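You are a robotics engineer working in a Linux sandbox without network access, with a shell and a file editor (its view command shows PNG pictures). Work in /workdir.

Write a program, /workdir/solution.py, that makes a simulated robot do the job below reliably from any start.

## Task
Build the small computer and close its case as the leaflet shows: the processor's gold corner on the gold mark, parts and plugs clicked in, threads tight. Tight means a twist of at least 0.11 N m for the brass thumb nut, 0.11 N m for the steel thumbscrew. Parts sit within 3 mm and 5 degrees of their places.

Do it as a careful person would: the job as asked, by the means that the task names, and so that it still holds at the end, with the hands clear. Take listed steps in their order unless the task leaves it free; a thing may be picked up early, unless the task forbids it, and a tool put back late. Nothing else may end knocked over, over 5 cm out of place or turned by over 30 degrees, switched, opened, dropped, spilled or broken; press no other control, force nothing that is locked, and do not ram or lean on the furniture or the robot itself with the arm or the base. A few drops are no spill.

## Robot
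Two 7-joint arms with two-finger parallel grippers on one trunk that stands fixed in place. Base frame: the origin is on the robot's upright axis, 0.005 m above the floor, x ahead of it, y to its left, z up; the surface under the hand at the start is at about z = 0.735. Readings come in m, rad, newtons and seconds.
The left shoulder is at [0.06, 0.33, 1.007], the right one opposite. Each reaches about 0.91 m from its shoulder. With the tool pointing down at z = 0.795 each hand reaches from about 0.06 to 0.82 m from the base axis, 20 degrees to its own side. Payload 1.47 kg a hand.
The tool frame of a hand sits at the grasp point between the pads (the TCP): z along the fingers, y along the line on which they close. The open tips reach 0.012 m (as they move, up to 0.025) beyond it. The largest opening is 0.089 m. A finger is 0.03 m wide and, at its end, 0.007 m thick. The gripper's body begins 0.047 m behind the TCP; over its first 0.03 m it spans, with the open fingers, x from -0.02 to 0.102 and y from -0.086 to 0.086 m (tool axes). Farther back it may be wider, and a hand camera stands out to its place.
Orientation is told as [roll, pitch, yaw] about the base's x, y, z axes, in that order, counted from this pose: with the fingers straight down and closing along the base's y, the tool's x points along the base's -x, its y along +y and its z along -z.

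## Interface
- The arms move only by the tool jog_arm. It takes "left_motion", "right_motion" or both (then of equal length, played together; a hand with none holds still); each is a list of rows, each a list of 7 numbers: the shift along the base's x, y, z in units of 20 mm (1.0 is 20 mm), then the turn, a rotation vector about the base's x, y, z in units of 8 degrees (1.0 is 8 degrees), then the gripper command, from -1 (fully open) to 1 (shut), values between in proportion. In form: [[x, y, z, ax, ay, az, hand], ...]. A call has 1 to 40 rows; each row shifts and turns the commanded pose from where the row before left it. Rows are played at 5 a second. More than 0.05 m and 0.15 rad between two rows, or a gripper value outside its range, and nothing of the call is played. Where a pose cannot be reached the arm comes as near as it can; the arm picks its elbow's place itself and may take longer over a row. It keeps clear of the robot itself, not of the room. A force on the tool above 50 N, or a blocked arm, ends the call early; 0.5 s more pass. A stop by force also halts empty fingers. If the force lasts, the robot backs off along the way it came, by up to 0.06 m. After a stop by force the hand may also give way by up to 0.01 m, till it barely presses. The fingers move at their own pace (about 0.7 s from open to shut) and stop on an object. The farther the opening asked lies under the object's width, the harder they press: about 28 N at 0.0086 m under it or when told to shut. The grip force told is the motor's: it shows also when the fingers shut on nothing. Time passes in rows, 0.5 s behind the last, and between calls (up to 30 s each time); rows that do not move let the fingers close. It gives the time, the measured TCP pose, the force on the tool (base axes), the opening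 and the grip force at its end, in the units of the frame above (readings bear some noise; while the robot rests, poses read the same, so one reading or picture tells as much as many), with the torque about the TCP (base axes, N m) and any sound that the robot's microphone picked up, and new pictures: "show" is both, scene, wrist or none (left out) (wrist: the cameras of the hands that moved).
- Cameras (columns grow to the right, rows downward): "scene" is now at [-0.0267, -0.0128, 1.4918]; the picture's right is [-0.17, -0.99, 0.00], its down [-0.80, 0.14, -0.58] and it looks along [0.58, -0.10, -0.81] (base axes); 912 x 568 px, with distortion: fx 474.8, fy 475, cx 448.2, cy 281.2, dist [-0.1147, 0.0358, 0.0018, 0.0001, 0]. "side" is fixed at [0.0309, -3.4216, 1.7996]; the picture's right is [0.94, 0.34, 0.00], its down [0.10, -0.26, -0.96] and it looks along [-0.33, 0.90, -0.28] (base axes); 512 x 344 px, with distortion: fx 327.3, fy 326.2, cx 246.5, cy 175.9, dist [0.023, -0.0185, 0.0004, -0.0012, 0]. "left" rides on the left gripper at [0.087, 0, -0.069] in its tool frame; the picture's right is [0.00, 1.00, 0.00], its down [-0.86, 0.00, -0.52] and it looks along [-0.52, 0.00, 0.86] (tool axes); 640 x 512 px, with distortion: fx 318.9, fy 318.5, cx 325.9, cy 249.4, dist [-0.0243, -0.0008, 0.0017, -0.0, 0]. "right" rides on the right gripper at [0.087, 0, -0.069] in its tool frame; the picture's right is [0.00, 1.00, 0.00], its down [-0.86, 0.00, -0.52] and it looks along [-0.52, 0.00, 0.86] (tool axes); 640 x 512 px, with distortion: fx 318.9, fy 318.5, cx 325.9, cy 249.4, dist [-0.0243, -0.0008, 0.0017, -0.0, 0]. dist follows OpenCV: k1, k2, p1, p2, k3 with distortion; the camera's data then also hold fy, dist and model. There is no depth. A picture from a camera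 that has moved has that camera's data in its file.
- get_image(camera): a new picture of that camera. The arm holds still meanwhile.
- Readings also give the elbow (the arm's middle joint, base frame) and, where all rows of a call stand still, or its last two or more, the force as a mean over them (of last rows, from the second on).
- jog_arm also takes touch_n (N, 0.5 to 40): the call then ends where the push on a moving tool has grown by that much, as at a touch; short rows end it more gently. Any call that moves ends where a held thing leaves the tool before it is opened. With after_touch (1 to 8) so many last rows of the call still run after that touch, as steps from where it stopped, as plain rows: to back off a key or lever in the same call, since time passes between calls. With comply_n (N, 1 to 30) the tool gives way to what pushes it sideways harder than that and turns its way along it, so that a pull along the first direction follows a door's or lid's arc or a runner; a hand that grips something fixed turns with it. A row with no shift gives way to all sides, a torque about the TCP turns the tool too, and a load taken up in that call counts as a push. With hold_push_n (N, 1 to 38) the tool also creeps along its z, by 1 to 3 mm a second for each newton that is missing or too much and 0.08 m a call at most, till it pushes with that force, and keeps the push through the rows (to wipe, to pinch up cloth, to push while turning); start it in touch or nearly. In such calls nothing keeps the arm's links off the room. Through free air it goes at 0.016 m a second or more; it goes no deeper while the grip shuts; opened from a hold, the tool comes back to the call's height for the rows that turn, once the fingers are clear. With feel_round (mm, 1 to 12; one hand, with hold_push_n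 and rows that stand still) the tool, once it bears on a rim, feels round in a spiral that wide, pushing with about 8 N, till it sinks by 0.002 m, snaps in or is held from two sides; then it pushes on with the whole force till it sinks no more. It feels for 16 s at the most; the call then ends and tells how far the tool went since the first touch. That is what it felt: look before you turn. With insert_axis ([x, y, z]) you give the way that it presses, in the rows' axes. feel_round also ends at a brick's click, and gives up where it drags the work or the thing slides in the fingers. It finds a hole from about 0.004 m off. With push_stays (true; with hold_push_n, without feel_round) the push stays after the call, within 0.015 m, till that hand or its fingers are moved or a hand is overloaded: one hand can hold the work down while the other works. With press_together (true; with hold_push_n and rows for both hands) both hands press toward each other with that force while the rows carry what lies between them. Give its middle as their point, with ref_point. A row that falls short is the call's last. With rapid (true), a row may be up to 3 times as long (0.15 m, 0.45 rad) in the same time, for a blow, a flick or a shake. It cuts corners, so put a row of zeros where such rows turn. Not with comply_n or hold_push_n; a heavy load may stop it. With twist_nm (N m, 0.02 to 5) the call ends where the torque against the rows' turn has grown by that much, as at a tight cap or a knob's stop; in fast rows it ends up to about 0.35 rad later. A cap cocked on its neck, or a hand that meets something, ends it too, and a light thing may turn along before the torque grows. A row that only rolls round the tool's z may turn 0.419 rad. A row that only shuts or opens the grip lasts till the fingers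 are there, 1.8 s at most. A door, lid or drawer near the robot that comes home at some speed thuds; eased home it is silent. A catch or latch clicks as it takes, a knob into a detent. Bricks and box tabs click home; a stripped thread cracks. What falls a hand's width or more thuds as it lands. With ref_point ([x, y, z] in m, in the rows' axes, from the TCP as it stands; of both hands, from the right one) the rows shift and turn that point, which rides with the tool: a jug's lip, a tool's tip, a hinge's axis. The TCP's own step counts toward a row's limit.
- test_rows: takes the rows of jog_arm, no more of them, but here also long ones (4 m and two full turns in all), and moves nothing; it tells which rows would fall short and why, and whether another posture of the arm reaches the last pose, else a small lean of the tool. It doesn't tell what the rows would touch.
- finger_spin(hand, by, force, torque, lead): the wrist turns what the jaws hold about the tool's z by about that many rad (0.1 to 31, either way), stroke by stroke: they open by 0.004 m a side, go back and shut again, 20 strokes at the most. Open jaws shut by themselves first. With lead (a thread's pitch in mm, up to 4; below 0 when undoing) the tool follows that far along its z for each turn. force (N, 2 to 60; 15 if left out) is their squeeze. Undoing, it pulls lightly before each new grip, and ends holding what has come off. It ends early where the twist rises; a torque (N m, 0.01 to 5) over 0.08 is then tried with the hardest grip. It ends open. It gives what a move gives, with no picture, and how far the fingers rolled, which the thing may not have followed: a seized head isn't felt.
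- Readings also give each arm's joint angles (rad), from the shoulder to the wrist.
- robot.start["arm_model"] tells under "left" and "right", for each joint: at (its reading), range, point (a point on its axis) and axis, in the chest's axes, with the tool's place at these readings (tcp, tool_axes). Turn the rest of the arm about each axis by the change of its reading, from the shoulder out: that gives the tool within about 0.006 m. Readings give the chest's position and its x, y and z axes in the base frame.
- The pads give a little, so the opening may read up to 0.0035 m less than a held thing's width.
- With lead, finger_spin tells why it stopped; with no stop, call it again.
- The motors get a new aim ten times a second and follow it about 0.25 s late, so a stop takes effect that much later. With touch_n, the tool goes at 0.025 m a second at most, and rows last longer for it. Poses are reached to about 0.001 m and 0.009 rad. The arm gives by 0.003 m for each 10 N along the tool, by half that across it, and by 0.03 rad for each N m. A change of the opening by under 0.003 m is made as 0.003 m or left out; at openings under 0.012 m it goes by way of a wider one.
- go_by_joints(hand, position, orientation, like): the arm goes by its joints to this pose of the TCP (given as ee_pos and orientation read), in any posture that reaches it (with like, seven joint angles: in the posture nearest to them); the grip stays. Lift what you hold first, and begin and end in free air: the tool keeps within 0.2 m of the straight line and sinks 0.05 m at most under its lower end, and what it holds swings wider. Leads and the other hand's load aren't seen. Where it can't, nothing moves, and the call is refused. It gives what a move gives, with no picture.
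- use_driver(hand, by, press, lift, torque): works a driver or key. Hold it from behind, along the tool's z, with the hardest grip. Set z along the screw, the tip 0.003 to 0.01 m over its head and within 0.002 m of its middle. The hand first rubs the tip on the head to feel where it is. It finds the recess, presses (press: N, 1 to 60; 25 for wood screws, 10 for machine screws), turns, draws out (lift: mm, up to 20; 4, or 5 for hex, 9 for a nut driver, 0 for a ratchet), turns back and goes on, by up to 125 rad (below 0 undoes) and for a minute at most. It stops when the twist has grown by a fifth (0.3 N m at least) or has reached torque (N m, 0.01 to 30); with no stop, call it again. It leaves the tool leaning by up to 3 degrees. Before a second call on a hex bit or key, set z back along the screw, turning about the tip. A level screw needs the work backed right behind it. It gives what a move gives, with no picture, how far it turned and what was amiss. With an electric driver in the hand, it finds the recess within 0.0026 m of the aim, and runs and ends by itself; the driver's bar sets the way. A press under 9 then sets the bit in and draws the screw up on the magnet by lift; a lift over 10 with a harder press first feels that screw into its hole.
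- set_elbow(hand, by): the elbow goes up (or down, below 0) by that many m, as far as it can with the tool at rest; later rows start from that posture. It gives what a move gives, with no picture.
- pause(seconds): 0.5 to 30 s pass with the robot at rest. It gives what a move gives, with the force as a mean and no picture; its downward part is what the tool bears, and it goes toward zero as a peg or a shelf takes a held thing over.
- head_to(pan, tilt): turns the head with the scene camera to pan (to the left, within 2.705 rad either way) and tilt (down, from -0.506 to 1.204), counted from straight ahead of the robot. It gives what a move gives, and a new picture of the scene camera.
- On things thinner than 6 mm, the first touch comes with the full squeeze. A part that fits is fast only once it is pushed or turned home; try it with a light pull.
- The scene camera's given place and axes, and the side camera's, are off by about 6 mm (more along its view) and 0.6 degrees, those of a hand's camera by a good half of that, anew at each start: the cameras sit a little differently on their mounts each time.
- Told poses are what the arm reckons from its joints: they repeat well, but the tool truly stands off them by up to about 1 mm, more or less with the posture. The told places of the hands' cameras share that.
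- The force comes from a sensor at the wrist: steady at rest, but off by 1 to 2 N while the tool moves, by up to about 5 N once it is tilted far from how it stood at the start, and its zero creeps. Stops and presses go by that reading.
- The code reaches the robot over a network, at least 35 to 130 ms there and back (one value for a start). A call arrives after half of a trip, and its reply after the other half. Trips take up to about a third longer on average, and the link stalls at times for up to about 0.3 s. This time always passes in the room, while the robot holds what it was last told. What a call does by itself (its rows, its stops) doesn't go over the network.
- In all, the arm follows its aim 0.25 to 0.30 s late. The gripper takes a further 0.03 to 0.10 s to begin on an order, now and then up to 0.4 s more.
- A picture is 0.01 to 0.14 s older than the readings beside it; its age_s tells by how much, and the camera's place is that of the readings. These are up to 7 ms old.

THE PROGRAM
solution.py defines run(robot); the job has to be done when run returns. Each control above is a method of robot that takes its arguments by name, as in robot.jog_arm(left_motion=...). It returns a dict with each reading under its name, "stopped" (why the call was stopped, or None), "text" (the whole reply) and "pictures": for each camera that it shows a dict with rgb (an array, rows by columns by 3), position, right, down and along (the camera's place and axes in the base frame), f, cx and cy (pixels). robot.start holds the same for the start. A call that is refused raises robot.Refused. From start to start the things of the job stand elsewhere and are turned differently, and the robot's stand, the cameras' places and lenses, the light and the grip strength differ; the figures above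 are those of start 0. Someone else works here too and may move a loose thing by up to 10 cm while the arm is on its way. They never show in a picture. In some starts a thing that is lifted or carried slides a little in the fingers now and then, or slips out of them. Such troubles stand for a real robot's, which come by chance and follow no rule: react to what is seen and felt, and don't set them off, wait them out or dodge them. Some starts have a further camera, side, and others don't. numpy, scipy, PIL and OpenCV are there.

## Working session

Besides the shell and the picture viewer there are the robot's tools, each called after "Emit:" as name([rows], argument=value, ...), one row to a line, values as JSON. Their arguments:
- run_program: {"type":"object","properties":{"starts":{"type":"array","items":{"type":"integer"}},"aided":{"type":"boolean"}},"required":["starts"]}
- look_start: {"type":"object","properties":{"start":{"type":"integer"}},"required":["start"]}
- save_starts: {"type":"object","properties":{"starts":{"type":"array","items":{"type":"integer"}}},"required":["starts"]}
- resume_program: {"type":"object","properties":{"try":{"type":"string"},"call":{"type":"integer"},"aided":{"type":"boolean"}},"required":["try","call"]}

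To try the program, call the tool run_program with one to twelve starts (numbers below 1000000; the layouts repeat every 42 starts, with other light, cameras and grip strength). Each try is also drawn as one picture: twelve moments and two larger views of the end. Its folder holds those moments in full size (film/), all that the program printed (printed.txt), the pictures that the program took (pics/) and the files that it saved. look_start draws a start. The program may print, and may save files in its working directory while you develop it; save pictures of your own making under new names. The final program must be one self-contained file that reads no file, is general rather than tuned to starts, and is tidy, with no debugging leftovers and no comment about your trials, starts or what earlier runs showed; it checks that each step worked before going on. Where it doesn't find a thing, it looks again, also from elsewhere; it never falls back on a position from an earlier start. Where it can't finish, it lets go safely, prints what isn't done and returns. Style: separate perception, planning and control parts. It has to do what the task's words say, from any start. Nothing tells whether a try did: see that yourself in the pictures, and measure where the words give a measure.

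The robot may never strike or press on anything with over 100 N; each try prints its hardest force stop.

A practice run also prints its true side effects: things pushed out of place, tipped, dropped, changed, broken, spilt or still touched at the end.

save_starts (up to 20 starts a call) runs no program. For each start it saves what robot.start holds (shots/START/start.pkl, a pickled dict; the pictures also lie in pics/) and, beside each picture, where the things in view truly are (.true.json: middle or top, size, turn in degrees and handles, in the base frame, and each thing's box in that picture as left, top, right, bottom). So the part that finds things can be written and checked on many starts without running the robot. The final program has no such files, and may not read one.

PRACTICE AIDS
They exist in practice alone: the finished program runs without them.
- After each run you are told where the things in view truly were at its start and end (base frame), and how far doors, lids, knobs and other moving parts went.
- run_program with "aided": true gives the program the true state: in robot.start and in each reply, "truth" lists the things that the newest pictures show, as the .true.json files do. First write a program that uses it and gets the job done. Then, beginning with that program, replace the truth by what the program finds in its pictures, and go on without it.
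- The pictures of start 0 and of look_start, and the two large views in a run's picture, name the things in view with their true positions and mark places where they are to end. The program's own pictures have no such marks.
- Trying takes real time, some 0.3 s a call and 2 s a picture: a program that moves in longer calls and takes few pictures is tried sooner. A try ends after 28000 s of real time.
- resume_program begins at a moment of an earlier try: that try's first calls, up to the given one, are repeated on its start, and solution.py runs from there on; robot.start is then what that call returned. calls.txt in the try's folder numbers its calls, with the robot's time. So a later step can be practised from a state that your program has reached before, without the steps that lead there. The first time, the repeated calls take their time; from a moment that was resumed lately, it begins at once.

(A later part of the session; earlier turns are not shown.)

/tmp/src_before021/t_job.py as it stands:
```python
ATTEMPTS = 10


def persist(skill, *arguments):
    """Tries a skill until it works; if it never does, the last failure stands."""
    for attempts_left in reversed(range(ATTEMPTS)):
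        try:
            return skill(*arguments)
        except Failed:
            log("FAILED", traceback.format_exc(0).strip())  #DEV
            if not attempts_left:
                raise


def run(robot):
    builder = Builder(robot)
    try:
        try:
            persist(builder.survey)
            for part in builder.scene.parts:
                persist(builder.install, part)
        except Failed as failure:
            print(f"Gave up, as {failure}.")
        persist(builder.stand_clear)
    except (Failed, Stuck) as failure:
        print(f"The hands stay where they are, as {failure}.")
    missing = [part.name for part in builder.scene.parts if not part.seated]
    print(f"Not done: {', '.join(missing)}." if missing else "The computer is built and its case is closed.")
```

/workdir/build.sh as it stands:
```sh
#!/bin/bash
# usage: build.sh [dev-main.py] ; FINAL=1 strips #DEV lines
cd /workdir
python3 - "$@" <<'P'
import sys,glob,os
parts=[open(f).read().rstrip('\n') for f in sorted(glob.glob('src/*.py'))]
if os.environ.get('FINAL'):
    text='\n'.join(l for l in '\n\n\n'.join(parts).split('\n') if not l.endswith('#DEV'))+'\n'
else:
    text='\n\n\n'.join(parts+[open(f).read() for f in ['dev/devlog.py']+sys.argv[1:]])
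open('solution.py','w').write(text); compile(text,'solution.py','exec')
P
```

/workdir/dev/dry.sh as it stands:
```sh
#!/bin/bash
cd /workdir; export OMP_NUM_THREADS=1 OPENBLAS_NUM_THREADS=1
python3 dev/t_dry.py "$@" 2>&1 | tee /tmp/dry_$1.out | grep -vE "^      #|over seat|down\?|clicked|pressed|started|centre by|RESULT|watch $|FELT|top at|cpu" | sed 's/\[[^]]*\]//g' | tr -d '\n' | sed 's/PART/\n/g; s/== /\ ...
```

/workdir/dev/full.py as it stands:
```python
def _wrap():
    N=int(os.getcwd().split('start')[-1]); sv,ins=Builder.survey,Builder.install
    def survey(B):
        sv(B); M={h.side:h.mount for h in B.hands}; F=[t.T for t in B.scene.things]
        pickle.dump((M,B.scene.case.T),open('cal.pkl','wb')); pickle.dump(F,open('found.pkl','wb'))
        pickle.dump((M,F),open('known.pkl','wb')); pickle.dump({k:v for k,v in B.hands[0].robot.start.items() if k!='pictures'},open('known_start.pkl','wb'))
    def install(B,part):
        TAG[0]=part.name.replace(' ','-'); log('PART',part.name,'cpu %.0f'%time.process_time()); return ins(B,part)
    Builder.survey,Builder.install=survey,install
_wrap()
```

```bash
cd /workdir; cat src/s_skills.py src/t_job.py
```

```text
LEEWAY = 1.8 * MM  # how well the height of a held part is known
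TIGHT = 0.16       # N m
LEAD_PULL = 8      # N, the most that a plug may pull on its lead
LEAST_STROKES, MOST_STROKES = 6, 60
CASE_GRIP, CASE_DRAW = pinch((-112, -25, 19), -Z, X, 2)[0], 0.037
BOARD_TOUCH = pinch((-78, 35, BOARD_TOP), -Z, Y, 0)[0]
CELL_ROLLS = [20 * DEG] * 22  # the round cell clicks in only one way up
WIDE_STATIONS = (-0.15, -0.5), (0.15, -0.17), (0.15, 0.17), (-0.15, 0.5)  # camera places, as shares of its height
CLOSE_STATIONS = (-0.1, -0.2), (-0.1, 0.2), (0.2, 0)


@dataclass
class Overview:
    """A hand's views of the bench from when a part still lay at a pose."""
    part: Part = None
    T: np.ndarray = None
    hand: Hand = None
    views: list = ()
    lifted: bool = False


class Builder:
    """The skills of the two hands. Each one checks its result and raises Failed if that is amiss."""

    def __init__(self, robot):
        readings = dict(robot.start)
        self.hands = [Hand(robot, side, readings) for side in ("left", "right")]
        self.scene = Scene(parts_in_order())
        self.planner = Planner(self.scene, self.hands)
        self.search_distances = itertools.cycle((0.38, 0.3, 0.5))
        self.overview, self.case_drawn = Overview(), False

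    def look(self, hand):
        return hand.look(self.planner.partner(hand))

    def look_at_case(self, *hands):
        """A view by each hand, with the arms' errors taken out by the look of the case."""
        views = [self.look(hand) for hand in hands]
        for hand, view, change in zip(hands, views, self.scene.anchor(views)):
            hand.correct(change)
            view.correct(change)
        return views

    def rise(self, hand):
        """Lifts a hand until it is clear of everything."""
        clear = self.planner.way_up(hand)
        if gap(clear, hand.aim)[0] > 0:
            hand.glide(clear, rest=0)

    def go(self, hand, *poses):
        """Brings a hand to the first pose from above, in a posture that suits the later ones too."""
        self.rise(hand)
        if not self.planner.partner(hand).part:
            self.park(self.planner.partner(hand))
        route = self.planner.route(hand, poses)
        if not route:
            self.park(hand)
            route = self.planner.route(hand, poses)
        if not route:
            self.planner.failures.append((hand, poses[:2][-1]))
            raise Failed(f"the {hand.side} arm has no free way")
        hand.swing(*route)
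        if gap(hand.aim, poses[0])[0] > 0.003:
            hand.glide(poses[0])

    def carry(self, hand, goal, then):
        """Takes the held part to a goal, from where the tool will go on through other poses."""
        self.park(self.planner.partner(hand))
        way = self.planner.carrying(hand.part, hand.part.T, goal)
        if not way:
            return self.go(hand, goal @ hand.grip.T, *then)
        hand.glide(*(T @ hand.grip.T for T in way), pace=0.08, **({} if hand.part.meeting is None else {"touch_n": LEAD_PULL}))

    def is_parked(self, hand):
        return gap(hand.T, self.planner.parking(hand))[0] < 0.03

    def park(self, hand):
        if not self.is_parked(hand):
            self.rise(hand)
            hand.swing(*self.planner.route(hand, [self.planner.parking(hand)]) or ())

    def prepare_to_view(self, hand):
        self.park(self.planner.partner(hand))
        self.rise(hand)
        hand.set_opening(0)

    def view_from(self, hand, target, sights):
        """A view from the first of some sights that the hand gets to, in a list that is empty if it gets to none."""
        self.rise(hand)
        route = self.planner.route_to_see(hand, target, sights)
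        hand.swing(*route)
        return [self.look(hand)] if route else []

    def view_from_above(self, hand, target, distance):
        sights = [(bearing(180, tilt), distance + further, [bearing(side)])
                  for further in (0, 0.06) for tilt in (0, 15, 30) for side in (0, -50, 50)]
        return self.view_from(hand, target, sights)

    def view_bench(self, hand, distance=0.45):
        """Views of the hand's half of the bench."""
        self.prepare_to_view(hand)
        inner, outer = (0.1, 0.4) if hand.side == "left" else (-0.16, -0.42)
        return [view for x, y in ((-0.17, outer), (0.14, outer), (0.19, inner), (-0.17, inner))
                for view in self.view_from_above(hand, apply(self.scene.case.T, (x, y, 0)), distance)]

    def view_case(self, hand):
        """Views of the case from all sides."""
        yaw, side, views = yaw_of(self.scene.case.T) / DEG, 1 if hand.side == "left" else -1, []
        for azimuth, tilt, toward in ((180, 30, 60), (90, 30, 0), (0, 15, 0), (-90, 15, -90), (150, 30, -135)):
            sights = [(bearing(yaw + side * azimuth, tilt * share), distance, [bearing(yaw + side * toward * share)])
                      for share in (1, 0.6) for distance in (0.27, 0.31, 0.35, 0.39)]
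            views += self.view_from(hand, apply(self.scene.case.T, (0, 0.02, 0.02)), sights)
        return views

    def view_touching(self, hand):
        """A view of the case while the finger tips touch its board: it ties the camera to the fingers."""
        T = self.scene.case.T @ BOARD_TOUCH.T
        self.go(hand, backward(T, 0.012), T)
        touched = hand.touch(-Z * 0.02, 2.5, 0.006)
        view = self.look(hand)
        view.touch = apply(hand.T, Z * tip_reach(0)) if touched else None
        return view

    def survey(self):
        """Finds the case, calibrates both cameras on it and finds everything else."""
        left, scene = self.hands[0], self.scene
        self.park(self.hands[1])
        left.set_opening(0)
        if not any(scene.find_case(self.view_from_above(left, np.array((x, y, BENCH_HEIGHT)), 0.45))
                   for x, y in ((0.52, 0.05), (0.6, -0.05), (0.42, 0), (0.55, 0.15))):
            raise Failed("the case was not found")
        views = [view for hand in self.hands for view in self.view_bench(hand) + self.view_case(hand)]
        if not scene.calibrate(views, (7, 7, 8), (0.3, 0.3, 2)):
            raise Failed("the cameras could not be calibrated")
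        if not scene.find_fixtures(views):
            views += [view for hand in self.hands for view in self.view_bench(hand, 0.55)]
            if not scene.find_fixtures(views):
                raise Failed("the hood or a holder was not found")
        scene.calibrate(views + [self.view_touching(hand) for hand in self.hands[::-1]], 1.5, 0.2)
        for part in sorted(scene.parts, key=lambda part: -np.prod(part.bounds.half)):
            if part.T is None:
                scene.find(part, views)
            elif part.shape is PROCESSOR:
                scene.orient(part, views)

    def view_round(self, point, height, stations=CLOSE_STATIONS, hand=None):
        """Views from stations above and round a place on the bench, by the nearer hand unless one is named."""
        hand = hand or self.hands[int(point[1] < 0)]
        self.prepare_to_view(hand)
        return [view for place in point[:2] + height * np.array(stations)
                for view in self.view_from_above(hand, np.r_[place, self.scene.level], height)]

    def take_overview(self, hand, part):
        """Looks at the bench before a part is first lifted, so that the part can be traced if it falls."""
        last = self.overview
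        if part is self.scene.hood:
            self.overview = Overview()
        elif last.part is not part or not last.lifted and np.any(np.greater(gap(last.T, part.T), (0.006, 0.2))):
            views = self.view_round((part.centre + self.scene.case.centre) / 2, 0.45, WIDE_STATIONS, hand)
            self.overview = Overview(part, part.T, hand, views)

    def find_in(self, part, views, trace=None):
        """Finds a part in some views, after a closer look if they leave a doubt; tells whether it was found."""
        merit = self.scene.find(part, views, trace)
        if LEAST_MERIT < merit < SURE_MERIT:
            merit = self.scene.find(part, views + self.view_round(part.centre, 0.24 + part.size), trace)
        return merit > LEAST_MERIT

    def track_down(self, part):
        """Looks for a part where the bench has changed since the overview; tells whether it was found."""
        hand, pairs = self.overview.hand, []
        self.prepare_to_view(hand)
        for earlier in self.overview.views:
            route = self.planner.reach(hand).route(hand.joints, earlier.joints, hand.trail)
            if route:
                hand.swing(*route)
                pairs.append((self.look(hand), earlier))
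        trace = Trace(part, self.overview.T, pairs, self.scene.bench.placed, self.scene.scenery(part))
        views = [view for view, _ in pairs] + [view for spot in trace.spots for view in self.view_round(spot, 0.28 + part.size)]
        note_trace(self, part, pairs, views)  #DEV
        return self.find_in(part, views, trace)

    def search(self, part, views=()):
        """Looks for a part that is not where it was thought to be: by its trace, round that place, then all over the bench."""
        part.home, part.origin = part.home or part.origin, None
        scene, views = self.scene, list(views)
        if self.overview.part is part and self.overview.lifted and self.track_down(part):
            return
        if part.T is not None:
            views += self.view_round(part.centre, 0.33 + part.size)
            if part is scene.hood and not part.home and scene.find_near(part, [flat_pose(*part.T[:2, 3], scene.level, yaw_of(part.T))], 90, views):
                part.astray = False
                return
            if scene.find(part, views) > SURE_MERIT:
                return
        distance = next(self.search_distances)
        part.astray = not self.find_in(part, views + [view for hand in self.hands for view in self.view_bench(hand, distance)])
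        if part.astray:
            part.misses.clear()
            raise Failed(f"the {part.name} was not found")

    def back_off(self, hand, part, reason):
        """Gives up a grasp, and notes that it failed."""
        self.planner.failures.append((hand, hand.aim))
        part.misses.append(part.T)
        part.astray = True
        hand.jog([backward(hand.aim, APPROACH)], touch_n=7)
        raise Failed(reason)

    def grasp(self, stance, part):
        """Goes in along the fingers, shuts them and checks that they hold the part."""
        hand, T = stance.hand, stance.tool(part.T)
        hand.glide(stance.tool(part.T, 0.035), rest=0)
        for deeper in (0, 0.002):
            if hand.touch((stance.tool(part.T, -deeper) - hand.aim)[:3, 3], 6, 0.02) and gap(hand.T, T)[0] > 0.003:
                self.back_off(hand, part, "the fingers met something")
            hand.set_opening(0)
            if max(-0.004, MM - stance.grip.width) < hand.width - stance.grip.width < 0.002:
                break
            hand.set_opening(stance.opening)
        else:
            self.back_off(hand, part, "the fingers missed it")
        centred = twist_between(T, hand.T) * (1, 0, 1, 0, 1, 0)
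        hand.part, hand.grip, hand.fumbles = part, Grip(twisted(stance.grip.T, centred), stance.grip.width), 0
        part.origin, part.home = part.home, None

    def lift(self, hand, height):
        """Lifts the held part with a light pull. If it does not come, it is on its thread already or else it is let go."""
        part, low = hand.part, hand.aim
        part.engaged = False
        if hand.jog([shift(z=height) @ low], touch_n=14)["stopped"]:
            hand.jog([low], pace=0.03)
            part.engaged = part.pitch and self.scene.is_in_place(part, 0.008, 0.4)
            if not part.engaged:
                hand.let_go(min(hand.width + 0.008, WIDEST))
                self.back_off(hand, part, f"the {part.name} is caught")

    def pick(self, part, plan):
        """Picks a part up after a close look, in the stance that `plan` gives; tells that stance."""
        views = []
        for least_support, leeway in ((0.46, 0.004), (0.42, 0.004), (0, 0.006), (0, 0.012)):
            if part.T is None or part.astray:
                self.search(part, views)
            stance, planned = plan(), part.T
            if stance is None:
                part.astray = True
                part.misses.append(part.T)
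                if not part.home and part is not self.scene.hood:
                    self.drag(part)
                raise Failed(f"the fingers have no room to take the {part.name}")
            hand, T = stance.hand, stance.tool(part.T)
            log("  pick", hand.side, [*part.grips, *part.spare_grips, stance.grip].index(stance.grip), "cost %.2f width %.1f open %.1f" % (stance.cost, stance.grip.width * 1e3, stance.opening * 1e3), pp(T))  #DEV
            self.take_overview(hand, part)
            self.rise(hand)
            hand.set_opening(stance.opening)
            self.go(hand, backward(T, APPROACH), T, *stance.later)
            views = [self.look(hand)]
            part.astray = self.scene.follow_resting(part, views) <= least_support * (not part.home)
            if not part.astray and np.all(np.less(gap(planned, part.T), (leeway, 0.15))):
                self.grasp(stance, part)
                self.overview.lifted = True
                self.lift(hand, 0.01 if stance.later else 0.03)
                return stance
        raise Failed(f"it could not be told where the {part.name} lies")

    def lay_down(self, hand):
        """Lowers the held part until it touches, and lets it go."""
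        hand.touch(-Z * 0.25, 2.5, 0.008)
        hand.let_go(min(hand.grip.width + 0.014, WIDEST))
        hand.jog([backward(hand.aim, APPROACH)], touch_n=7)

    def set_aside(self, hand):
        """Lays the held part down in a free place on the bench, a plug in its berth, or else where it is."""
        part, planner, case = hand.part, self.planner, self.scene.case.T
        if planner.is_free(part):
            self.rise(hand)
            T = planner.free_place(hand)
            if T is not None:
                self.go(hand, shift(z=0.015) @ T @ hand.grip.T, T @ hand.grip.T)
        elif part.meeting is not None:
            way = planner.carrying(part, part.T, case @ part.meeting) if gap(part.T, case @ part.berth)[0] > 0.03 else []
            way += [shift(z=0.008) @ case @ part.berth] * planner.can_lay(hand, case @ part.berth)
            hand.jog([T @ hand.grip.T for T in way], touch_n=LEAD_PULL)
        log("  set aside", pp(hand.T))  #DEV
        self.lay_down(hand)
        part.astray, part.origin = True, None

    def drag(self, part):
        """Drags a loose part toward the open, with the finger tips pressed lightly on its top."""
        stance = self.planner.dragging(part)
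        if stance:
            hand, T = stance.hand, stance.tool(part.T)
            step = (stance.later[0] - T)[:3, 3]
            log("  nudge", hand.side, pp(T), step * 1e3)  #DEV
            self.rise(hand)
            hand.set_opening(0)
            self.go(hand, backward(T, 0.02), T, *stance.later)
< truncated lines 298-343 >
...ews show that; the cell mirrors its surroundings and cannot be told there."""
        if hand.part.shape is not CELL:
            self.scene.follow(hand.part, views, (1, 0.4, 1), (0.5, 2, 0.5), hand.T @ shift(z=0.015))
        if hand.part.shape is MEMORY and len(views) > 1:
            self.scene.orient(hand.part, views, 2)
        hand.grip = Grip(inverse(hand.part.T) @ hand.T, hand.grip.width)

    def hand_over(self, giver, costs):
        """Passes the held part to the other hand, or sets it aside if that cannot take it."""
        part, taker = giver.part, self.planner.partner(giver)
        self.see_held(giver, [self.look(giver)])
        takings = sorted(self.planner.takings(part, giver, giver.grip, costs), key=lambda taking: taking.cost)[:6]
        meetings = [(*self.planner.meeting(giver, taking), taking) for taking in takings]
        meeting, cost, taking = min(meetings, key=lambda option: option[1] + option[2].cost, default=(None, np.inf, None))
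        if not np.isfinite(cost):
            self.set_aside(giver)
            return self.planner.failures.append((giver, giver.aim))
        log("  hand over", (*part.grips, *part.spare_grips).index(taking.grip), "cost %.2f + %.2f" % (taking.cost, cost), pp(meeting @ giver.grip.T), pp(taking.tool(meeting)))  #DEV
        self.carry(giver, meeting, [meeting @ giver.grip.backed(APPROACH)])
        self.rise(taker)
        taker.set_opening(taking.opening)
        later = self.planner.carrying(part, part.T, self.scene.case.T @ part.seat)
        self.go(taker, taking.tool(part.T, 0.035) @ shift(z=-0.075), *map(taking.tool, [part.T, *later]))
        taker.glide(taking.tool(part.T, 0.035))
        if part.shape is not CELL:
            self.scene.follow(part, [self.look(taker)], 1.2, 1.5)
        self.grasp(taking, part)
        giver.let_go(min(giver.grip.width + GIVING_SLACK, WIDEST))
        giver.jog([backward(giver.aim, 2 * APPROACH)])
        if part.shape is PROCESSOR:
            self.scene.orient(part, [self.look(taker)])
            taker.grip = Grip(inverse(part.T) @ taker.T, taker.grip.width)

    def line_up(self, hand, place):
        """Brings the held part close over its place in the case, as both cameras see it."""
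        part, watcher = hand.part, self.planner.partner(hand)
        self.rise(watcher)
        watcher.set_opening(0)
        watcher.swing(*self.planner.route_to_watch(hand))
        log("  watch", "NOWATCH" * int(self.is_parked(watcher)))  #DEV
        for _ in range(3):
            self.see_held(hand, self.look_at_case(hand, watcher))
            error = twist_between(self.scene.case.T @ place, part.T)
            log("  over seat", tw(self.scene.case.T @ place, part.T))  #DEV
            if gap(self.scene.case.T @ place, part.T)[1] > 45 * DEG:
                raise Failed(f"the {part.name} is held the wrong way round")
            if np.hypot(*error[:2]) < 0.003 and np.linalg.norm(error[3:5]) < 3 * DEG:
                break
            hand.glide(shift(z=part.depth + HOVER) @ self.scene.case.T @ place @ hand.grip.T)
        hand.glide(shift(z=part.depth + 0.002) @ self.scene.case.T @ place @ hand.grip.T, pace=0.02, rest=2)

    def lower(self, hand, seat, zero):
        """Lowers the held part until it rests in its seat. Where it sticks it is wiggled ever wider; past the rim it is also pushed."""
        part, home = hand.part, seat @ hand.grip.T
        rim, floor = home[2, 3] + part.depth - LEEWAY, home[2, 3] + part.rest + part.drop + LEEWAY
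        lowest, free = np.inf, True
        for radius in np.array((0, 0.6, 1.2, 1.8, 2.6)) * MM:
            if radius:
                hand.wiggle(shift(z=(hand.T - home)[2, 3]) @ home, radius)
                free, lowest = hand.T[2, 3] < lowest - 0.8 * MM, min(lowest, hand.T[2, 3])
                log("  wiggled %.1f" % (radius * 1e3), tw(seat, part.T), hand._reading("moment"))  #DEV
                hand.ease()
            if free and lowest > floor:
                hand.touch(Z * ((home - hand.T)[2, 3] - 0.003), 3, 0.006 + part.depth / 20)
                lowest = min(lowest, hand.T[2, 3])
                log("  down?", tw(seat, part.T))  #DEV
            if part.clicks and lowest < rim + MM * bool(radius):
                lowest = min(lowest, self.press(hand, zero, home[2, 3] - 0.002, 22))
            if hand.clicked or lowest < floor and (radius > MM or lowest < rim and part.meeting is None):
                return
        hand.glide(shift(z=part.depth + HOVER) @ home, pace=0.03)
        raise Failed(f"the {part.name} did not go into its seat")

    def press(self, hand, zero, floor, most):
        """Presses down, harder step by step, until there is a click or the tool has sunk to a height; tells how low it got."""
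        force = 7
        while force <= most and not hand.clicked and hand.T[2, 3] > floor:
            before = hand.T[2, 3]
            hand.bear_down(force, zero)
            log("    pressed", force, hand.force - zero, hand._reading("moment"), "sank %.1f" % ((before - hand.T[2, 3]) * 1e3), "over floor %.1f" % ((hand.T[2, 3] - floor) * 1e3), hand.clicked)  #DEV
            force += 5 * (hand.T[2, 3] > before - 1.2 * MM)
        lowest = hand.T[2, 3]
        hand.ease()
        return lowest

    def roll(self, hand, seat, angle):
        """Turns the cell by an angle in its holder."""
        middle = seat @ shift(*hand.part.middle)
        upright = min((seat @ grip.T for grip in hand.part.grips[2:]), key=lambda T: gap(T, hand.T)[1])
        back, forth = (middle @ turn(X * side * angle / 2) @ inverse(middle) @ upright for side in (-1, 1))
        hand.set_opening(0.012)
        hand.glide(back, rest=0)
        if not hand.clicked:
            hand.set_opening(0)
            hand.glide(shift(z=0.004) @ back, shift(z=0.004) @ forth)

    def click_in(self, hand, seat, zero):
        """Presses the held part home and tells whether it clicked. If not, it must rest squarely and be fit for a press on its top."""
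        part = hand.part
        for angle in itertools.takewhile(lambda _: not hand.clicked, [0] + CELL_ROLLS * (part.shape is CELL)):
            if angle:
                self.roll(hand, seat, angle)
            self.press(hand, zero, hand.T[2, 3] - 0.006, part.most)
        if not hand.clicked:
            part.T = resting = shift(z=part.rest) @ seat
            self.see_held(hand, [self.look(each) for each in self.hands])
            if not part.presses or np.any(np.greater(gap(resting, part.T), (0.0025, 3.5 * DEG))):
                hand.touch(Z * part.depth, 5, 0.01)
                hand.ease()
                if not hand.clicked:
                    raise Failed(f"the {part.name} did not click in")
        return hand.clicked

    def withdraw(self, hand, part):
        """Lifts the opened fingers off a part. A plug's lead may hang on them, so they first slide out from under it."""
        if part.meeting is None:
            return hand.glide(shift(z=0.04) @ hand.aim, pace=0.05)
        low = hand.aim
        for x, y in ((-20, 0), (-35, 0), (-35, -6), (10, 0), (-45, 0)):
            hand.jog([shift(*self.scene.case.T[:3, :3] @ (x, y, 3) * MM) @ low], touch_n=7)
            if not hand.touch(Z * 0.06, 4, 0.025):
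                return
            hand.jog([shift(z=low[2, 3] - hand.aim[2, 3]) @ hand.aim], touch_n=7)
        raise Stuck("the lead is caught on the fingers")

    def press_home(self, part):
        """Clicks in a part that rests in its seat, with the finger tips on its top; tells whether it clicked."""
        stance = self.planner.pressing(part)
        if stance is None:
            return False
        hand, T = stance.hand, stance.tool(self.scene.case.T @ part.seat)
        self.rise(hand)
        hand.set_opening(stance.grip.width)
        self.go(hand, shift(z=0.012) @ T, T)
        zero, hand.clicked = hand.force, False
        hand.touch(-Z * 0.015, 3, 0.01)
        log("  top at", tw(T, hand.T))  #DEV
        if (hand.T - T)[2, 3] < part.rest + 2 * LEEWAY:
            self.press(hand, zero, hand.T[2, 3] - 0.007, part.most)
        hand.glide(shift(z=0.03) @ hand.aim, pace=0.05)
        return hand.clicked

    def screw_down(self, hand, seat):
        """Starts the thread, then turns stroke by stroke with a new grip on its axis; tells whether it ran down and ended tight."""
        part, start, angles = hand.part, hand.part.T, np.linspace(0, STROKE, 15)
        self.park(self.planner.partner(hand))
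        hand.jog([hand.loaded(start @ turn(-Z * angle) @ hand.grip.T, 3 * Z) for angle in angles])
        hand.ease()
        log("  started", tw(seat, part.T))  #DEV
        axes = [facing(seat[:3, 2], side * hand.T[:3, 0], seat[:3, 3]) for side in (1, -1)]
        axis, grip = min(itertools.product(axes, part.grips), key=lambda pair: gap(pair[0] @ pair[1].T, hand.T)[1] + 0.01 * pair[1].cost)
        arc, stops = [axis @ turn(Z * angle) @ grip.T for angle in angles], []
        log("  centre by", tw(hand.T, arc[0]))  #DEV
        while len(stops) < MOST_STROKES and stops[-2:] != [True, True]:
            hand.set_opening(grip.width + 0.008)
            hand.glide(*(T for T in arc if gap(T, arc[-1])[1] < gap(hand.T, arc[-1])[1]), rest=0)
            hand.set_opening(0)
            m0 = hand._reading("moment")  #DEV
            stops.append(hand.jog(arc[-2::-1], rest=0, twist_nm=TIGHT)["short"])
            log("  stroke", len(stops), stops[-1], "turned %.2f" % gap(hand.T, arc[-1])[1], "F", hand.force, "M", m0, hand._reading("moment") - m0)  #DEV
            if len(stops) == LEAST_STROKES:
                hand.grip = Grip(inverse(shift(z=(start - seat)[2, 3]) @ axis) @ hand.T, grip.width)
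                if not hand.touch(Z * 0.008, 4, 0.01):
                    raise Failed(f"the {part.name} did not take its thread")
                hand.jog([arc[0]], pace=0.03)
        hand.let_go(grip.width + 0.008)
        return LEAST_STROKES * (not part.engaged) < len(stops) < MOST_STROKES

    def check_seat(self, part, place):
        """Whether a part that was let go is seen to lie in its place."""
        views = self.look_at_case(*(hand for hand in self.hands if not self.is_parked(hand)))
        part.T = self.scene.case.T @ place
        support = self.scene.follow(part, views, 1, 1)
        if part.shape is PROCESSOR:
            self.scene.orient(part, views)
        log("  RESULT", part.name, tw(self.scene.case.T @ place, part.T))  #DEV
        return support > 0.4 and self.scene.is_in_place(part)

    def put_in(self, stance):
        """Sets the held part into its seat, fastens it there and checks that."""
        hand, part, case = stance.hand, stance.hand.part, self.scene.case
        place = part.seat @ stance.twin
        log("  seat", "cost %.2f open %.1f" % (stance.cost, stance.opening * 1e3), pp(case.T @ place @ hand.grip.T))  #DEV
        if not part.engaged:
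            self.carry(hand, shift(z=part.depth + HOVER) @ case.T @ place, [stance.tool(case.T @ part.seat), *stance.later])
            self.line_up(hand, place)
        seat, zero, hand.clicked, part.origin = case.T @ place, hand.force, False, ("case", shift(z=part.rest / 2) @ place)
        if not part.engaged:
            self.lower(hand, seat, zero)
        log("  FELT", part.name, tw(seat, part.T))  #DEV
        part.seated = self.screw_down(hand, seat) if part.pitch else part.clicks and self.click_in(hand, seat, zero)
        hand.let_go(min(stance.opening, hand.grip.width + 0.012))
        self.withdraw(hand, part)
        in_place = self.check_seat(part, place)
        if not part.rest:
            part.seated = in_place
        elif part.clicks and not hand.clicked:
            part.seated = False
            part.seated = self.press_home(part)
        if not part.seated:
            part.astray = True
            raise Failed(f"the {part.name} is not fast in its seat")
        self.park(self.planner.partner(hand))

    def take_stock(self, part):
        """Makes sure of what the hands hold after a failure, and of where a part is."""
        for hand in self.hands:
            if hand.part:
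                hand.fumbles += 1
                hand.set_opening(0)
                self.lift(hand, 0.01)
            if hand.part and (hand.part is not part or hand.fumbles > 2 and self.planner.is_free(part)):
                self.set_aside(hand)
        if any(hand.part for hand in self.hands):
            part.astray = False
        elif not part.seated and (part.T is None or part.astray):
            self.search(part)
            part.seated = not part.rest and self.scene.is_in_place(part)

    def bring_in(self, part):
        """Takes a part to its seat, from where it lies or from the hand that has it."""
        if not any(hand.part for hand in self.hands):
            self.make_room(part)
        costs = self.planner.costs_to_seat(part)
        for _ in range(5):
            hand = next((hand for hand in self.hands if hand.part), None) or self.pick(part, lambda: self.planner.picking(part, costs)).hand
            stance = self.planner.seating(part, hand, hand.grip)
            if stance:
                return self.put_in(stance)
            self.hand_over(hand, costs)
        raise Failed(f"no grip was found that can seat the {part.name}")

    def install(self, part):
        self.take_stock(part)
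        if not part.seated:
            self.bring_in(part)
        part.home, part.astray = ("case", self.scene.nearest_place(part)), False
        self.scene.move(self.scene.case, self.scene.case.T)
        self.planner.failures.clear()

    def stand_clear(self):
        """Lays down whatever is still held and takes both hands away."""
        for hand in self.hands:
            if hand.part:
                self.set_aside(hand)
        for hand in self.hands:
            self.park(hand)
ATTEMPTS = 12
SETBACKS = Failed, ValueError, IndexError, cv2.error  # the last three come of views that show nothing of use


def persist(skill, *arguments):
    """Tries a skill until it works; if it never does, the last failure stands."""
    for attempts_left in reversed(range(ATTEMPTS)):
        try:
            return skill(*arguments)
        except SETBACKS:
            log("FAILED", traceback.format_exc(0 if isinstance(sys.exc_info()[1], Failed) else 9).strip())  #DEV
            if not attempts_left:
                raise


def run(robot):
    builder = Builder(robot)
    try:
        try:
            persist(builder.survey)
            for part in builder.scene.parts:
                persist(builder.install, part)
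        except SETBACKS as failure:
            print(f"Gave up, as {failure}.")
        persist(builder.stand_clear)
    except (*SETBACKS, Stuck) as failure:
        print(f"The hands stay where they are, as {failure}.")
    missing = [part.name for part in builder.scene.parts if not part.seated]
    print(f"Not done: {', '.join(missing)}." if missing else "The computer is built and its case is closed.")
```

```bash
cd /workdir; sed -n 296,346p src/s_skills.py; cat src/r_hand.py
```

```text
            hand.set_opening(0)
            self.go(hand, backward(T, 0.02), T, *stance.later)
            zero = hand.force
            if hand.touch(T[:3, 2] * 0.026, 2.5, 0.01):
                hand.bear_down(4, zero)
                hand.touch(step, 8, 0.02)
                part.T = shift(*step) @ part.T
            hand.jog([backward(hand.aim, APPROACH)], touch_n=7)

    def draw_case(self):
        """Slides the case a little toward the robot, by its front wall."""
        hand, case = self.hands[1], self.scene.case
        T, self.case_drawn, self.overview = case.T @ CASE_GRIP.T, True, Overview()
        log("  draw case")  #DEV
        self.rise(hand)
        hand.set_opening(0.014)
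        self.go(hand, backward(T, 0.035), T)
        self.look_at_case(hand)
        if not hand.touch((T - hand.aim)[:3, 3], 6, 0.02):
            hand.set_opening(0)
            hand.jog([case.T @ shift(x=-CASE_DRAW) @ CASE_GRIP.T], pace=0.02)
            hand.ease()
            self.scene.move(case, case.T @ shift(x=(hand.T - T)[:3, 3] @ case.T[:3, 0]))
            hand.set_opening(0.014)
        hand.glide(backward(hand.aim, APPROACH))
        self.scene.follow(case, self.view_case(hand), (2, 2, 0), (0, 0, 0.7))

    def make_room(self, part):
        """Moves the case or the hood if it stands too close to a part, and the screws if they would lie too close to the closed case."""
        scene, planner, hood = self.scene, self.planner, self.scene.hood
        for other in scene.parts[-2:] if part is hood else [part]:
            if other.T is None or other.astray:
                self.search(other)
            if scene.is_behind_case(other) and not (self.case_drawn or hood.seated) and planner.picking_cost(other, hood.T) > DESPERATE_COST:
                self.draw_case()
            if part is hood:
                cost = planner.picking_cost(other, scene.case.T @ hood.seat)
                if cost > SET_ASIDE_COST + 1 or cost > CRAMPED_COST and cost > planner.picking_cost(other, hood.T) + 1:
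                    any_grip = dict.fromkeys(planner.costs_to_seat(other), 0)
                    self.set_aside(self.pick(other, lambda: planner.picking(other, any_grip)).hand)
            elif not hood.seated and hood.placed.distance(part.T[:3, 3]) < 0.12:
                if planner.picking_cost(part, hood.T) > max(CRAMPED_COST - 1, planner.picking_cost(part, shift(y=-1) @ hood.T) + 1):
                    stance = self.pick(hood, planner.hood_removal)
                    stance.hand.glide(*stance.later, pace=0.08)
                    self.lay_down(stance.hand)

    def see_held(self, hand, views):
        """Finds how the part sits in the fingers, if the views show that; the cell mirrors its surroundings and cannot be told there."""
        if hand.part.shape is not CELL:
            self.scene.follow(hand.part, views, (1, 0.4, 1), (0.5, 2, 0.5), hand.T @ shift(z=0.015))
        if hand.part.shape is MEMORY and len(views) > 1:
# ======================================================================================
# Control: the hands, and the skills built from their moves
# ======================================================================================

TOOL_DOWN = pose(np.diag([-1.0, 1.0, -1.0]))


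class Failed(Exception):
    """A step did not work out."""


class Refusal(Failed):
    """The robot would not make a move."""


class Stuck(Exception):
    """A hand cannot get free, so the arms must not move any more."""


class Hand:
    """One arm with its gripper and camera. Both hands share the robot's latest readings."""

    def __init__(self, robot, side, readings):
        self.robot, self.side, self.readings = robot, side, readings
        chest = pose(Rotation.from_matrix(np.array(readings["chest axes"]).T).as_matrix(), readings["chest position"])
        self.kinematics = Kinematics(robot.start["arm_model"][side], chest)
        self.mount, self.error = np.eye(4), np.eye(4)
        self.aim, self.opening = self.T, self.width
        self.part, self.grip, self.fumbles = None, None, 0
        self.clicked, self.trail = False, collections.deque(maxlen=8)

    def _reading(self, name):
        return np.array(self.readings[f"{self.side}_{name}"], float)

    @property
    def T(self):
        told = pose(Rotation.from_euler("xyz", self._reading("orientation")).as_matrix(), self._reading("ee_pos"))
        return self.error @ told @ TOOL_DOWN

    @property
    def joints(self):
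        return self._reading("joint angles")

    @property
    def force(self):
        return self._reading("force")

    @property
    def width(self):
        return float(np.clip(self._reading("width"), 0, WIDEST))

    @property
    def load(self):
        """The box round the held part, in the tool's frame."""
        return self.part.bounds.at(inverse(self.grip.T)) if self.part else None

    @property
    def placed(self):
        return gripper_shape(self.width + bool(self.part) * MM).at(self.T)

    def correct(self, change):
        """Takes in by how much the tool truly stands off its reading; that holds until the arm swings elsewhere."""
        self.error, self.aim = rigid(change @ self.error), rigid(change @ self.aim)
        if self.part:
            self.part.T = self.T @ inverse(self.grip.T)

    def _call(self, control, aim=None, **arguments):
        """Runs a control. The robot goes on from `aim`, or from where the tool is if the call ended early."""
        try:
            reply = getattr(self.robot, control)(**arguments)
        except self.robot.Refused as refusal:
            log("REFUSED", self.side, control, self.joints, {k: np.array(v) for k, v in arguments.items()}, self.readings["left_joint angles"], self.readings["right_joint angles"])  #DEV
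            raise Refusal(f"the robot refused a move: {refusal}") from refusal
        self.readings.update(reply)
        reply["short"] = bool(reply["stopped"]) or any("out of reach" in name for name in reply)
        self.aim = self.T if aim is None or reply["short"] else aim
        if self.part:
            self.part.T = self.T @ inverse(self.grip.T)
        heard = str(reply.get("heard"))
        self.clicked = heard.rfind("snap") > heard.rfind("pop") or self.clicked and "pop" not in heard
        log_call(self, control, aim, arguments, reply)  #DEV
        if self.part and self.width < max(0.5 * MM, self.grip.width - 6 * MM):
            self.part.astray, self.part = True, None
            raise Failed("it slipped out of the fingers")
        return reply

    def jog(self, targets, pace=0.2, rest=1, **options):
        """Moves straight through the poses at a pace in m/s, then rests for some rows."""
        grip, rows, before = float(np.clip(1 - self.opening / (WIDEST / 2), -1, 1)), [], self.aim
        for T in targets:
            step = step_between(before, T)
            count = int(np.ceil(max(np.linalg.norm(step[:3]) / (0.2 * pace), np.linalg.norm(step[3:]) / 0.12, 1e-6)))
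            rows += [[*(step / count / np.repeat((0.02, 8 * DEG), 3)).tolist(), grip]] * count
            before = T
        rows += [[0.0] * 6 + [grip]] * rest
        for first in range(0, len(rows), 40):
            reply = self._call("jog_arm", before, **{f"{self.side}_motion": rows[first:first + 40]}, **options)
            if reply["short"]:
                break
        return reply

    def glide(self, *targets, **options):
        """Moves straight through free air."""
        if self.jog(targets, **options)["short"]:
            raise Failed(f"the {self.side} hand was stopped on its way")

    def swing(self, *route, halvings=4):
        """Goes through postures by the joints. With a load the robot refuses some wide swings; those are made in halves."""
        for joints in route:
            self.correct(inverse(self.error))
            start, T = self.joints, self.kinematics.forward(joints)[0][0]
            orientation = Rotation.from_matrix((T @ TOOL_DOWN)[:3, :3]).as_euler("xyz")
            try:
                if self._call("go_by_joints", T, hand=self.side, position=T[:3, 3].tolist(),
                              orientation=orientation.tolist(), like=joints.tolist())["short"]:
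                    raise Failed(f"the {self.side} arm was stopped on its way")
                self.trail.append(start)
            except Refusal:
                if not halvings:
                    raise
                self.swing((start + joints) / 2, joints, halvings=halvings - 1)

    def touch(self, step, force, pace):
        """Goes on by a step, up to a touch; tells whether there was one."""
        return self.jog([shift(*step) @ self.aim], pace, touch_n=force)["short"]

    def loaded(self, T, force):
        """The aim at which the springy arm stands at a pose with that much more force on the tool."""
        return stepped(T, -self.kinematics.give(self.joints) @ force)

    def wiggle(self, T, radius):
        """Circles round a pose, out to a radius and back, while pressing down lightly."""
        ways = [min(1, 3 * share, 3 - 3 * share) * bearing(1080 * share) for share in np.linspace(0, 1, 25)]
        self.jog([self.loaded(shift(*radius * way) @ T, 3.5 * Z - 1.5 * way) for way in ways], rest=2)

    def bear_down(self, force, zero):
        """Presses straight down with about that force."""
        self.jog([self.loaded(self.aim, force * Z + zero - self.force)], pace=0.02, rest=2)

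    def ease(self):
        """Takes all force off without moving."""
        self.jog([self.T], pace=0.04, rest=2)

    def set_opening(self, opening):
        if abs(opening - self.opening) > MM:
            self.opening = opening
            self.jog([])

    def let_go(self, opening):
        self.part = None
        self.set_opening(opening)

    def look(self, partner):
        picture = self.robot.get_image(camera=self.side)["pictures"][self.side]
        view = View(picture, self.mount, Shape.join([self.placed, partner.placed]), self.joints)
        view.told = self.error @ view.told
        save_view(view, self)  #DEV
        return view
```

```bash
cd /workdir; cat dev/t_dry.py; (time dev/dry.sh 8) > /tmp/d8.txt 2>&1 & (time dev/dry.sh 14) > /tmp/d14.txt 2>&1; wait; cat /tmp/d8.txt /tmp/d14.txt | cut -c1-250
```

```text
exec(open('/workdir/dev/lab.py').read()); exec(open('/workdir/dev/fake.py').read())
RUNS={int(r.split('start')[1].split('/')[0]):r.split('/')[1] for r in sorted(glob.glob('runs/*/found.pkl'))}
for i in [int(a) for a in sys.argv[1:] if a.isdigit()]: print('== start',i); dry(i,None,[a for a in sys.argv[1:] if not a.isdigit()])
==start 8views 18
 processor pick right 1 cost 0.04 width 38.0 open 55.9 seat cost 0.02 open 55.9 
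 cooler pick left 0 cost 0.04 width 58.0 open 75.9 seat cost 0.02 open 75.9 
 rear thumb nut pick left 5 cost 5.00 width 8.0 open 25.9 hand over 3 cost 4.94 + 0.46 seat cost 1.09 open 35.9 stroke 1 True turned 1.60 F M stroke 2 True turned 1.60 F M 
 front thumb nut pick right 10 cost 9.91 width 48.8 open 66.7 hand over 4 cost 6.38 + 0.64 hand over 1 cost 3.51 + 0.47 seat cost 0.76 open 35.9 stroke 1 True turned 1.60 F M stroke 2 True turned 1.60 F M 
 clock cell pick right 1 cost 0.04 width 3.2 open 21.1 seat cost 0.03 open 21.1 
 heat sink pick left 3 cost 0.05 width 32.0 open 49.9 seat cost 0.02 open 49.9 
 left memory module pick left 5 cost 2.55 width 6.8 open 15.6 seat cost 1.42 open 13.0 
 right memory module pick left 5 cost 2.98 width 6.8 open 24.7 seat cost 1.42 open 13.0 
 sound card pick left 3 cost 1.78 width 1.6 open 19.5 seat cost 0.09 open 19.5 
 network card pick left 3 cost 1.79 width 1.6 open 19.5 seat cost 0.09 open 19.5 
 case fan pick left 13 cost 3.74 width 60.0 open 77.9 hand over 3 cost 3.72 + 0.63 seat cost 0.66 open 68.8 
 data plug pick right 6 cost 6.51 width 15.7 open 19.9 hand over 1 cost 3.81 + 0.49 seat cost 0.64 open 17.1 
 power plug pick right 6 cost 7.73 width 29.3 open 42.0 hand over 5 cost 5.29 + 1.11 seat cost 1.39 open 16.8 
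 rear disk pick left 1 cost 0.26 width 7.0 open 24.9 seat cost 0.24 open 24.9 
 middle disk pick left 0 cost 0.25 width 7.0 open 24.9 seat cost 0.23 open 19.7 
 front disk pick left 0 cost 0.24 width 7.0 open 24.9 seat cost 0.23 open 19.7 
 hood pick right 2 cost 1.90 width 17.4 open 35.3 seat cost 0.11 open 35.3 
 left thumbscrew pick right 17 cost 5.24 width 3.5 open 21.4 hand over 7 cost 5.26 + 0.93 seat cost 1.38 open 35.9 stroke 1 True turned 1.60 F M stroke 2 True turned 1.60 F M 
 right thumbscrew pick left 17 cost 5.17 width 3.5 open 21.4 hand over 7 cost 5.15 + 0.95 seat cost 1.30 open 35.9 stroke 1 True turned 1.60 F M stroke 2 True turned 1.60 F M calls 611 time 1122.9000000000378

real	1m24.912s
user	1m23.685s
sys	0m0.152s
==start 14views 18
 processor pick right 0 cost 0.04 width 38.0 open 55.9 seat cost 0.02 open 55.9 
 cooler pick left 1 cost 0.07 width 58.0 open 75.9 seat cost 0.02 open 75.9 
 rear thumb nut pick left 10 cost 7.67 width 8.0 open 25.9 hand over 3 cost 4.63 + 0.62 seat cost 0.69 open 35.9 stroke 1 True turned 1.60 F M stroke 2 True turned 1.60 F M 
 front thumb nut pick left 5 cost 3.49 width 8.0 open 25.9 hand over 0 cost 3.47 + 0.60 seat cost 0.72 open 35.9 stroke 1 True turned 1.60 F M stroke 2 True turned 1.60 F M 
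 clock cell pick right 0 cost 0.05 width 3.2 open 21.1 seat cost 0.03 open 21.1 
 heat sink pick left 0 cost 0.04 width 32.0 open 49.9 seat cost 0.03 open 49.9 
 left memory module pick left 5 cost 2.54 width 6.8 open 15.6 seat cost 1.42 open 13.0 
 right memory module pick left 5 cost 1.93 width 6.8 open 24.7 seat cost 1.42 open 13.0 
 sound card pick left 3 cost 1.79 width 1.6 open 19.5 seat cost 0.09 open 19.5 
 network card pick left 3 cost 1.79 width 1.6 open 19.5 seat cost 0.09 open 19.5 
 case fan pick left 6 cost 3.72 width 60.0 open 77.9 hand over 3 cost 3.71 + 0.57 seat cost 0.65 open 68.8 
 data plug pick right 6 cost 6.61 width 15.7 open 19.9 hand over 1 cost 3.87 + 0.65 seat cost 0.64 open 17.1 
 power plug pick right 6 cost 7.70 width 29.3 open 42.0 hand over 5 cost 5.37 + 1.20 seat cost 1.39 open 16.8 
 rear disk pick left 3 cost 0.55 width 7.0 open 24.9 seat cost 0.05 open 24.9 
 middle disk pick left 0 cost 0.26 width 7.0 open 24.9 seat cost 0.25 open 19.7 
 front disk pick left 0 cost 0.25 width 7.0 open 24.9 seat cost 0.23 open 19.7 
 hood pick left 20 cost 7.09 width 10.0 open 18.8 set aside pick right 0 cost 1.13 width 17.4 open 35.3 seat cost 0.17 open 35.3 
 left thumbscrew pick left 17 cost 5.19 width 3.5 open 21.4 hand over 7 cost 5.08 + 0.82 seat cost 1.20 open 35.9 stroke 1 True turned 1.60 F M stroke 2 True turned 1.60 F M 
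 right thumbscrew pick left 10 cost 4.76 width 18.0 open 35.9 hand over 2 cost 3.97 + 0.80 seat cost 0.83 open 35.9 stroke 1 True turned 1.60 F M stroke 2 True turned 1.60 F M calls 624 time 1173.6000000000463

real	1m48.215s
user	1m47.287s
sys	0m0.131s
```

```bash
cd /workdir; cat dev/devlog.py; ./build.sh dev/full.py && wc solution.py && python3 -c "import solution"
```

```text
import pickle, time, traceback, os, sys
cv2.setNumThreads(1)
LOG=open('log.txt','w')
np.set_printoptions(precision=2,suppress=True,linewidth=200,legacy='1.25')
def log(*a): print(*a,file=LOG,flush=True)
NCALL=[0]; TAG=['survey']
PLAIN=('time','stopped','text','pictures','short','truth','chest position','chest axes','head pan, tilt')
def pp(T): return np.r_[T[:3,3]*1e3,Rotation.from_matrix(T[:3,:3]).as_euler('xyz',degrees=True)].round(1)
def tw(A,B): return (twist_between(A,B)*np.repeat((1e3,1/DEG),3)).round(2)
def log_call(hand,control,aim,arguments,reply):
    NCALL[0]+=1
    extra={k:v for k,v in reply.items() if k not in PLAIN and not k.startswith(('left_','right_','stopped','stops so')) and 'joints allow' not in k}
    opts={k:v for k,v in arguments.items() if k not in('hand','position','orientation','like','insert_axis') and 'motion' not in k}
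    if 'like' in arguments and np.abs(hand.joints-arguments['like']).max()>0.12: extra['UNLIKE']=(hand.joints-arguments['like']).round(2).tolist()
    log('      #%d t=%.1f'%(NCALL[0],reply['time']),hand.side[0].upper(),control[:3],opts or '','p',(hand.T[:3,3]*1e3).round(1),'err',None if aim is None else ((hand.T-aim)[:3,3]*1e3).round(1),'F',hand.force.round(1),'w %.1f'%(hand.width*1e3),(reply['stopped'] or '').replace('the force on the tool changed by as much as was asked','TOUCH').split('; the commanded')[0],extra or '')
def save_view(v,hand):
    NCALL[0]+=1; v.n=NCALL[0]
    pickle.dump(dict(touch=None,rgb=v.rgb,told=v.told,K=v.K,dist=v.dist,tool=hand.T,width=hand.width,side=hand.side,q=hand.joints,tag=TAG[0],blinds=[getattr(v.blinds,n) for n in Shape.FIELDS]),open('v_%03d_%s_%s.pkl'%(NCALL[0],hand.side,TAG[0]),'wb'))
def note_fit(scene,part,fit,views):
    if views: pickle.dump(dict(part=part.name,guess=part.T,T=fit.T,views=[(v.n,v.T) for v in views],things=[t.T for t in scene.things]),open('f_%03d_%s%s.pkl'%(NCALL[0],TAG[0],'' if isinstance(part,Part) else '_holder'),'wb'))
def note_trace(B,part,pairs,views):
    pickle.dump(dict(part=part.name,former=B.overview.T,pairs=[(a.n,b.n) for a,b in pairs],views=[v.n for v in views],things=[(t.T,getattr(t,'home',None),getattr(t,'seated',0),t.misses) for t in B.scene.things]),open('t_%03d_%s.pkl'%(NCALL[0],TAG[0]),'wb'))
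  2699  18336 152447 solution.py
Traceback (most recent call last):
  File "<string>", line 1, in <module>
    import solution
  File "/workdir/solution.py", line 2699, in <module>
    _wrap()
    ~~~~~^^
  File "/workdir/solution.py", line 2691, in _wrap
    N=int(os.getcwd().split('start')[-1]); sv,ins=Builder.survey,Builder.install
ValueError: invalid literal for int() with base 10: '/workdir'
```

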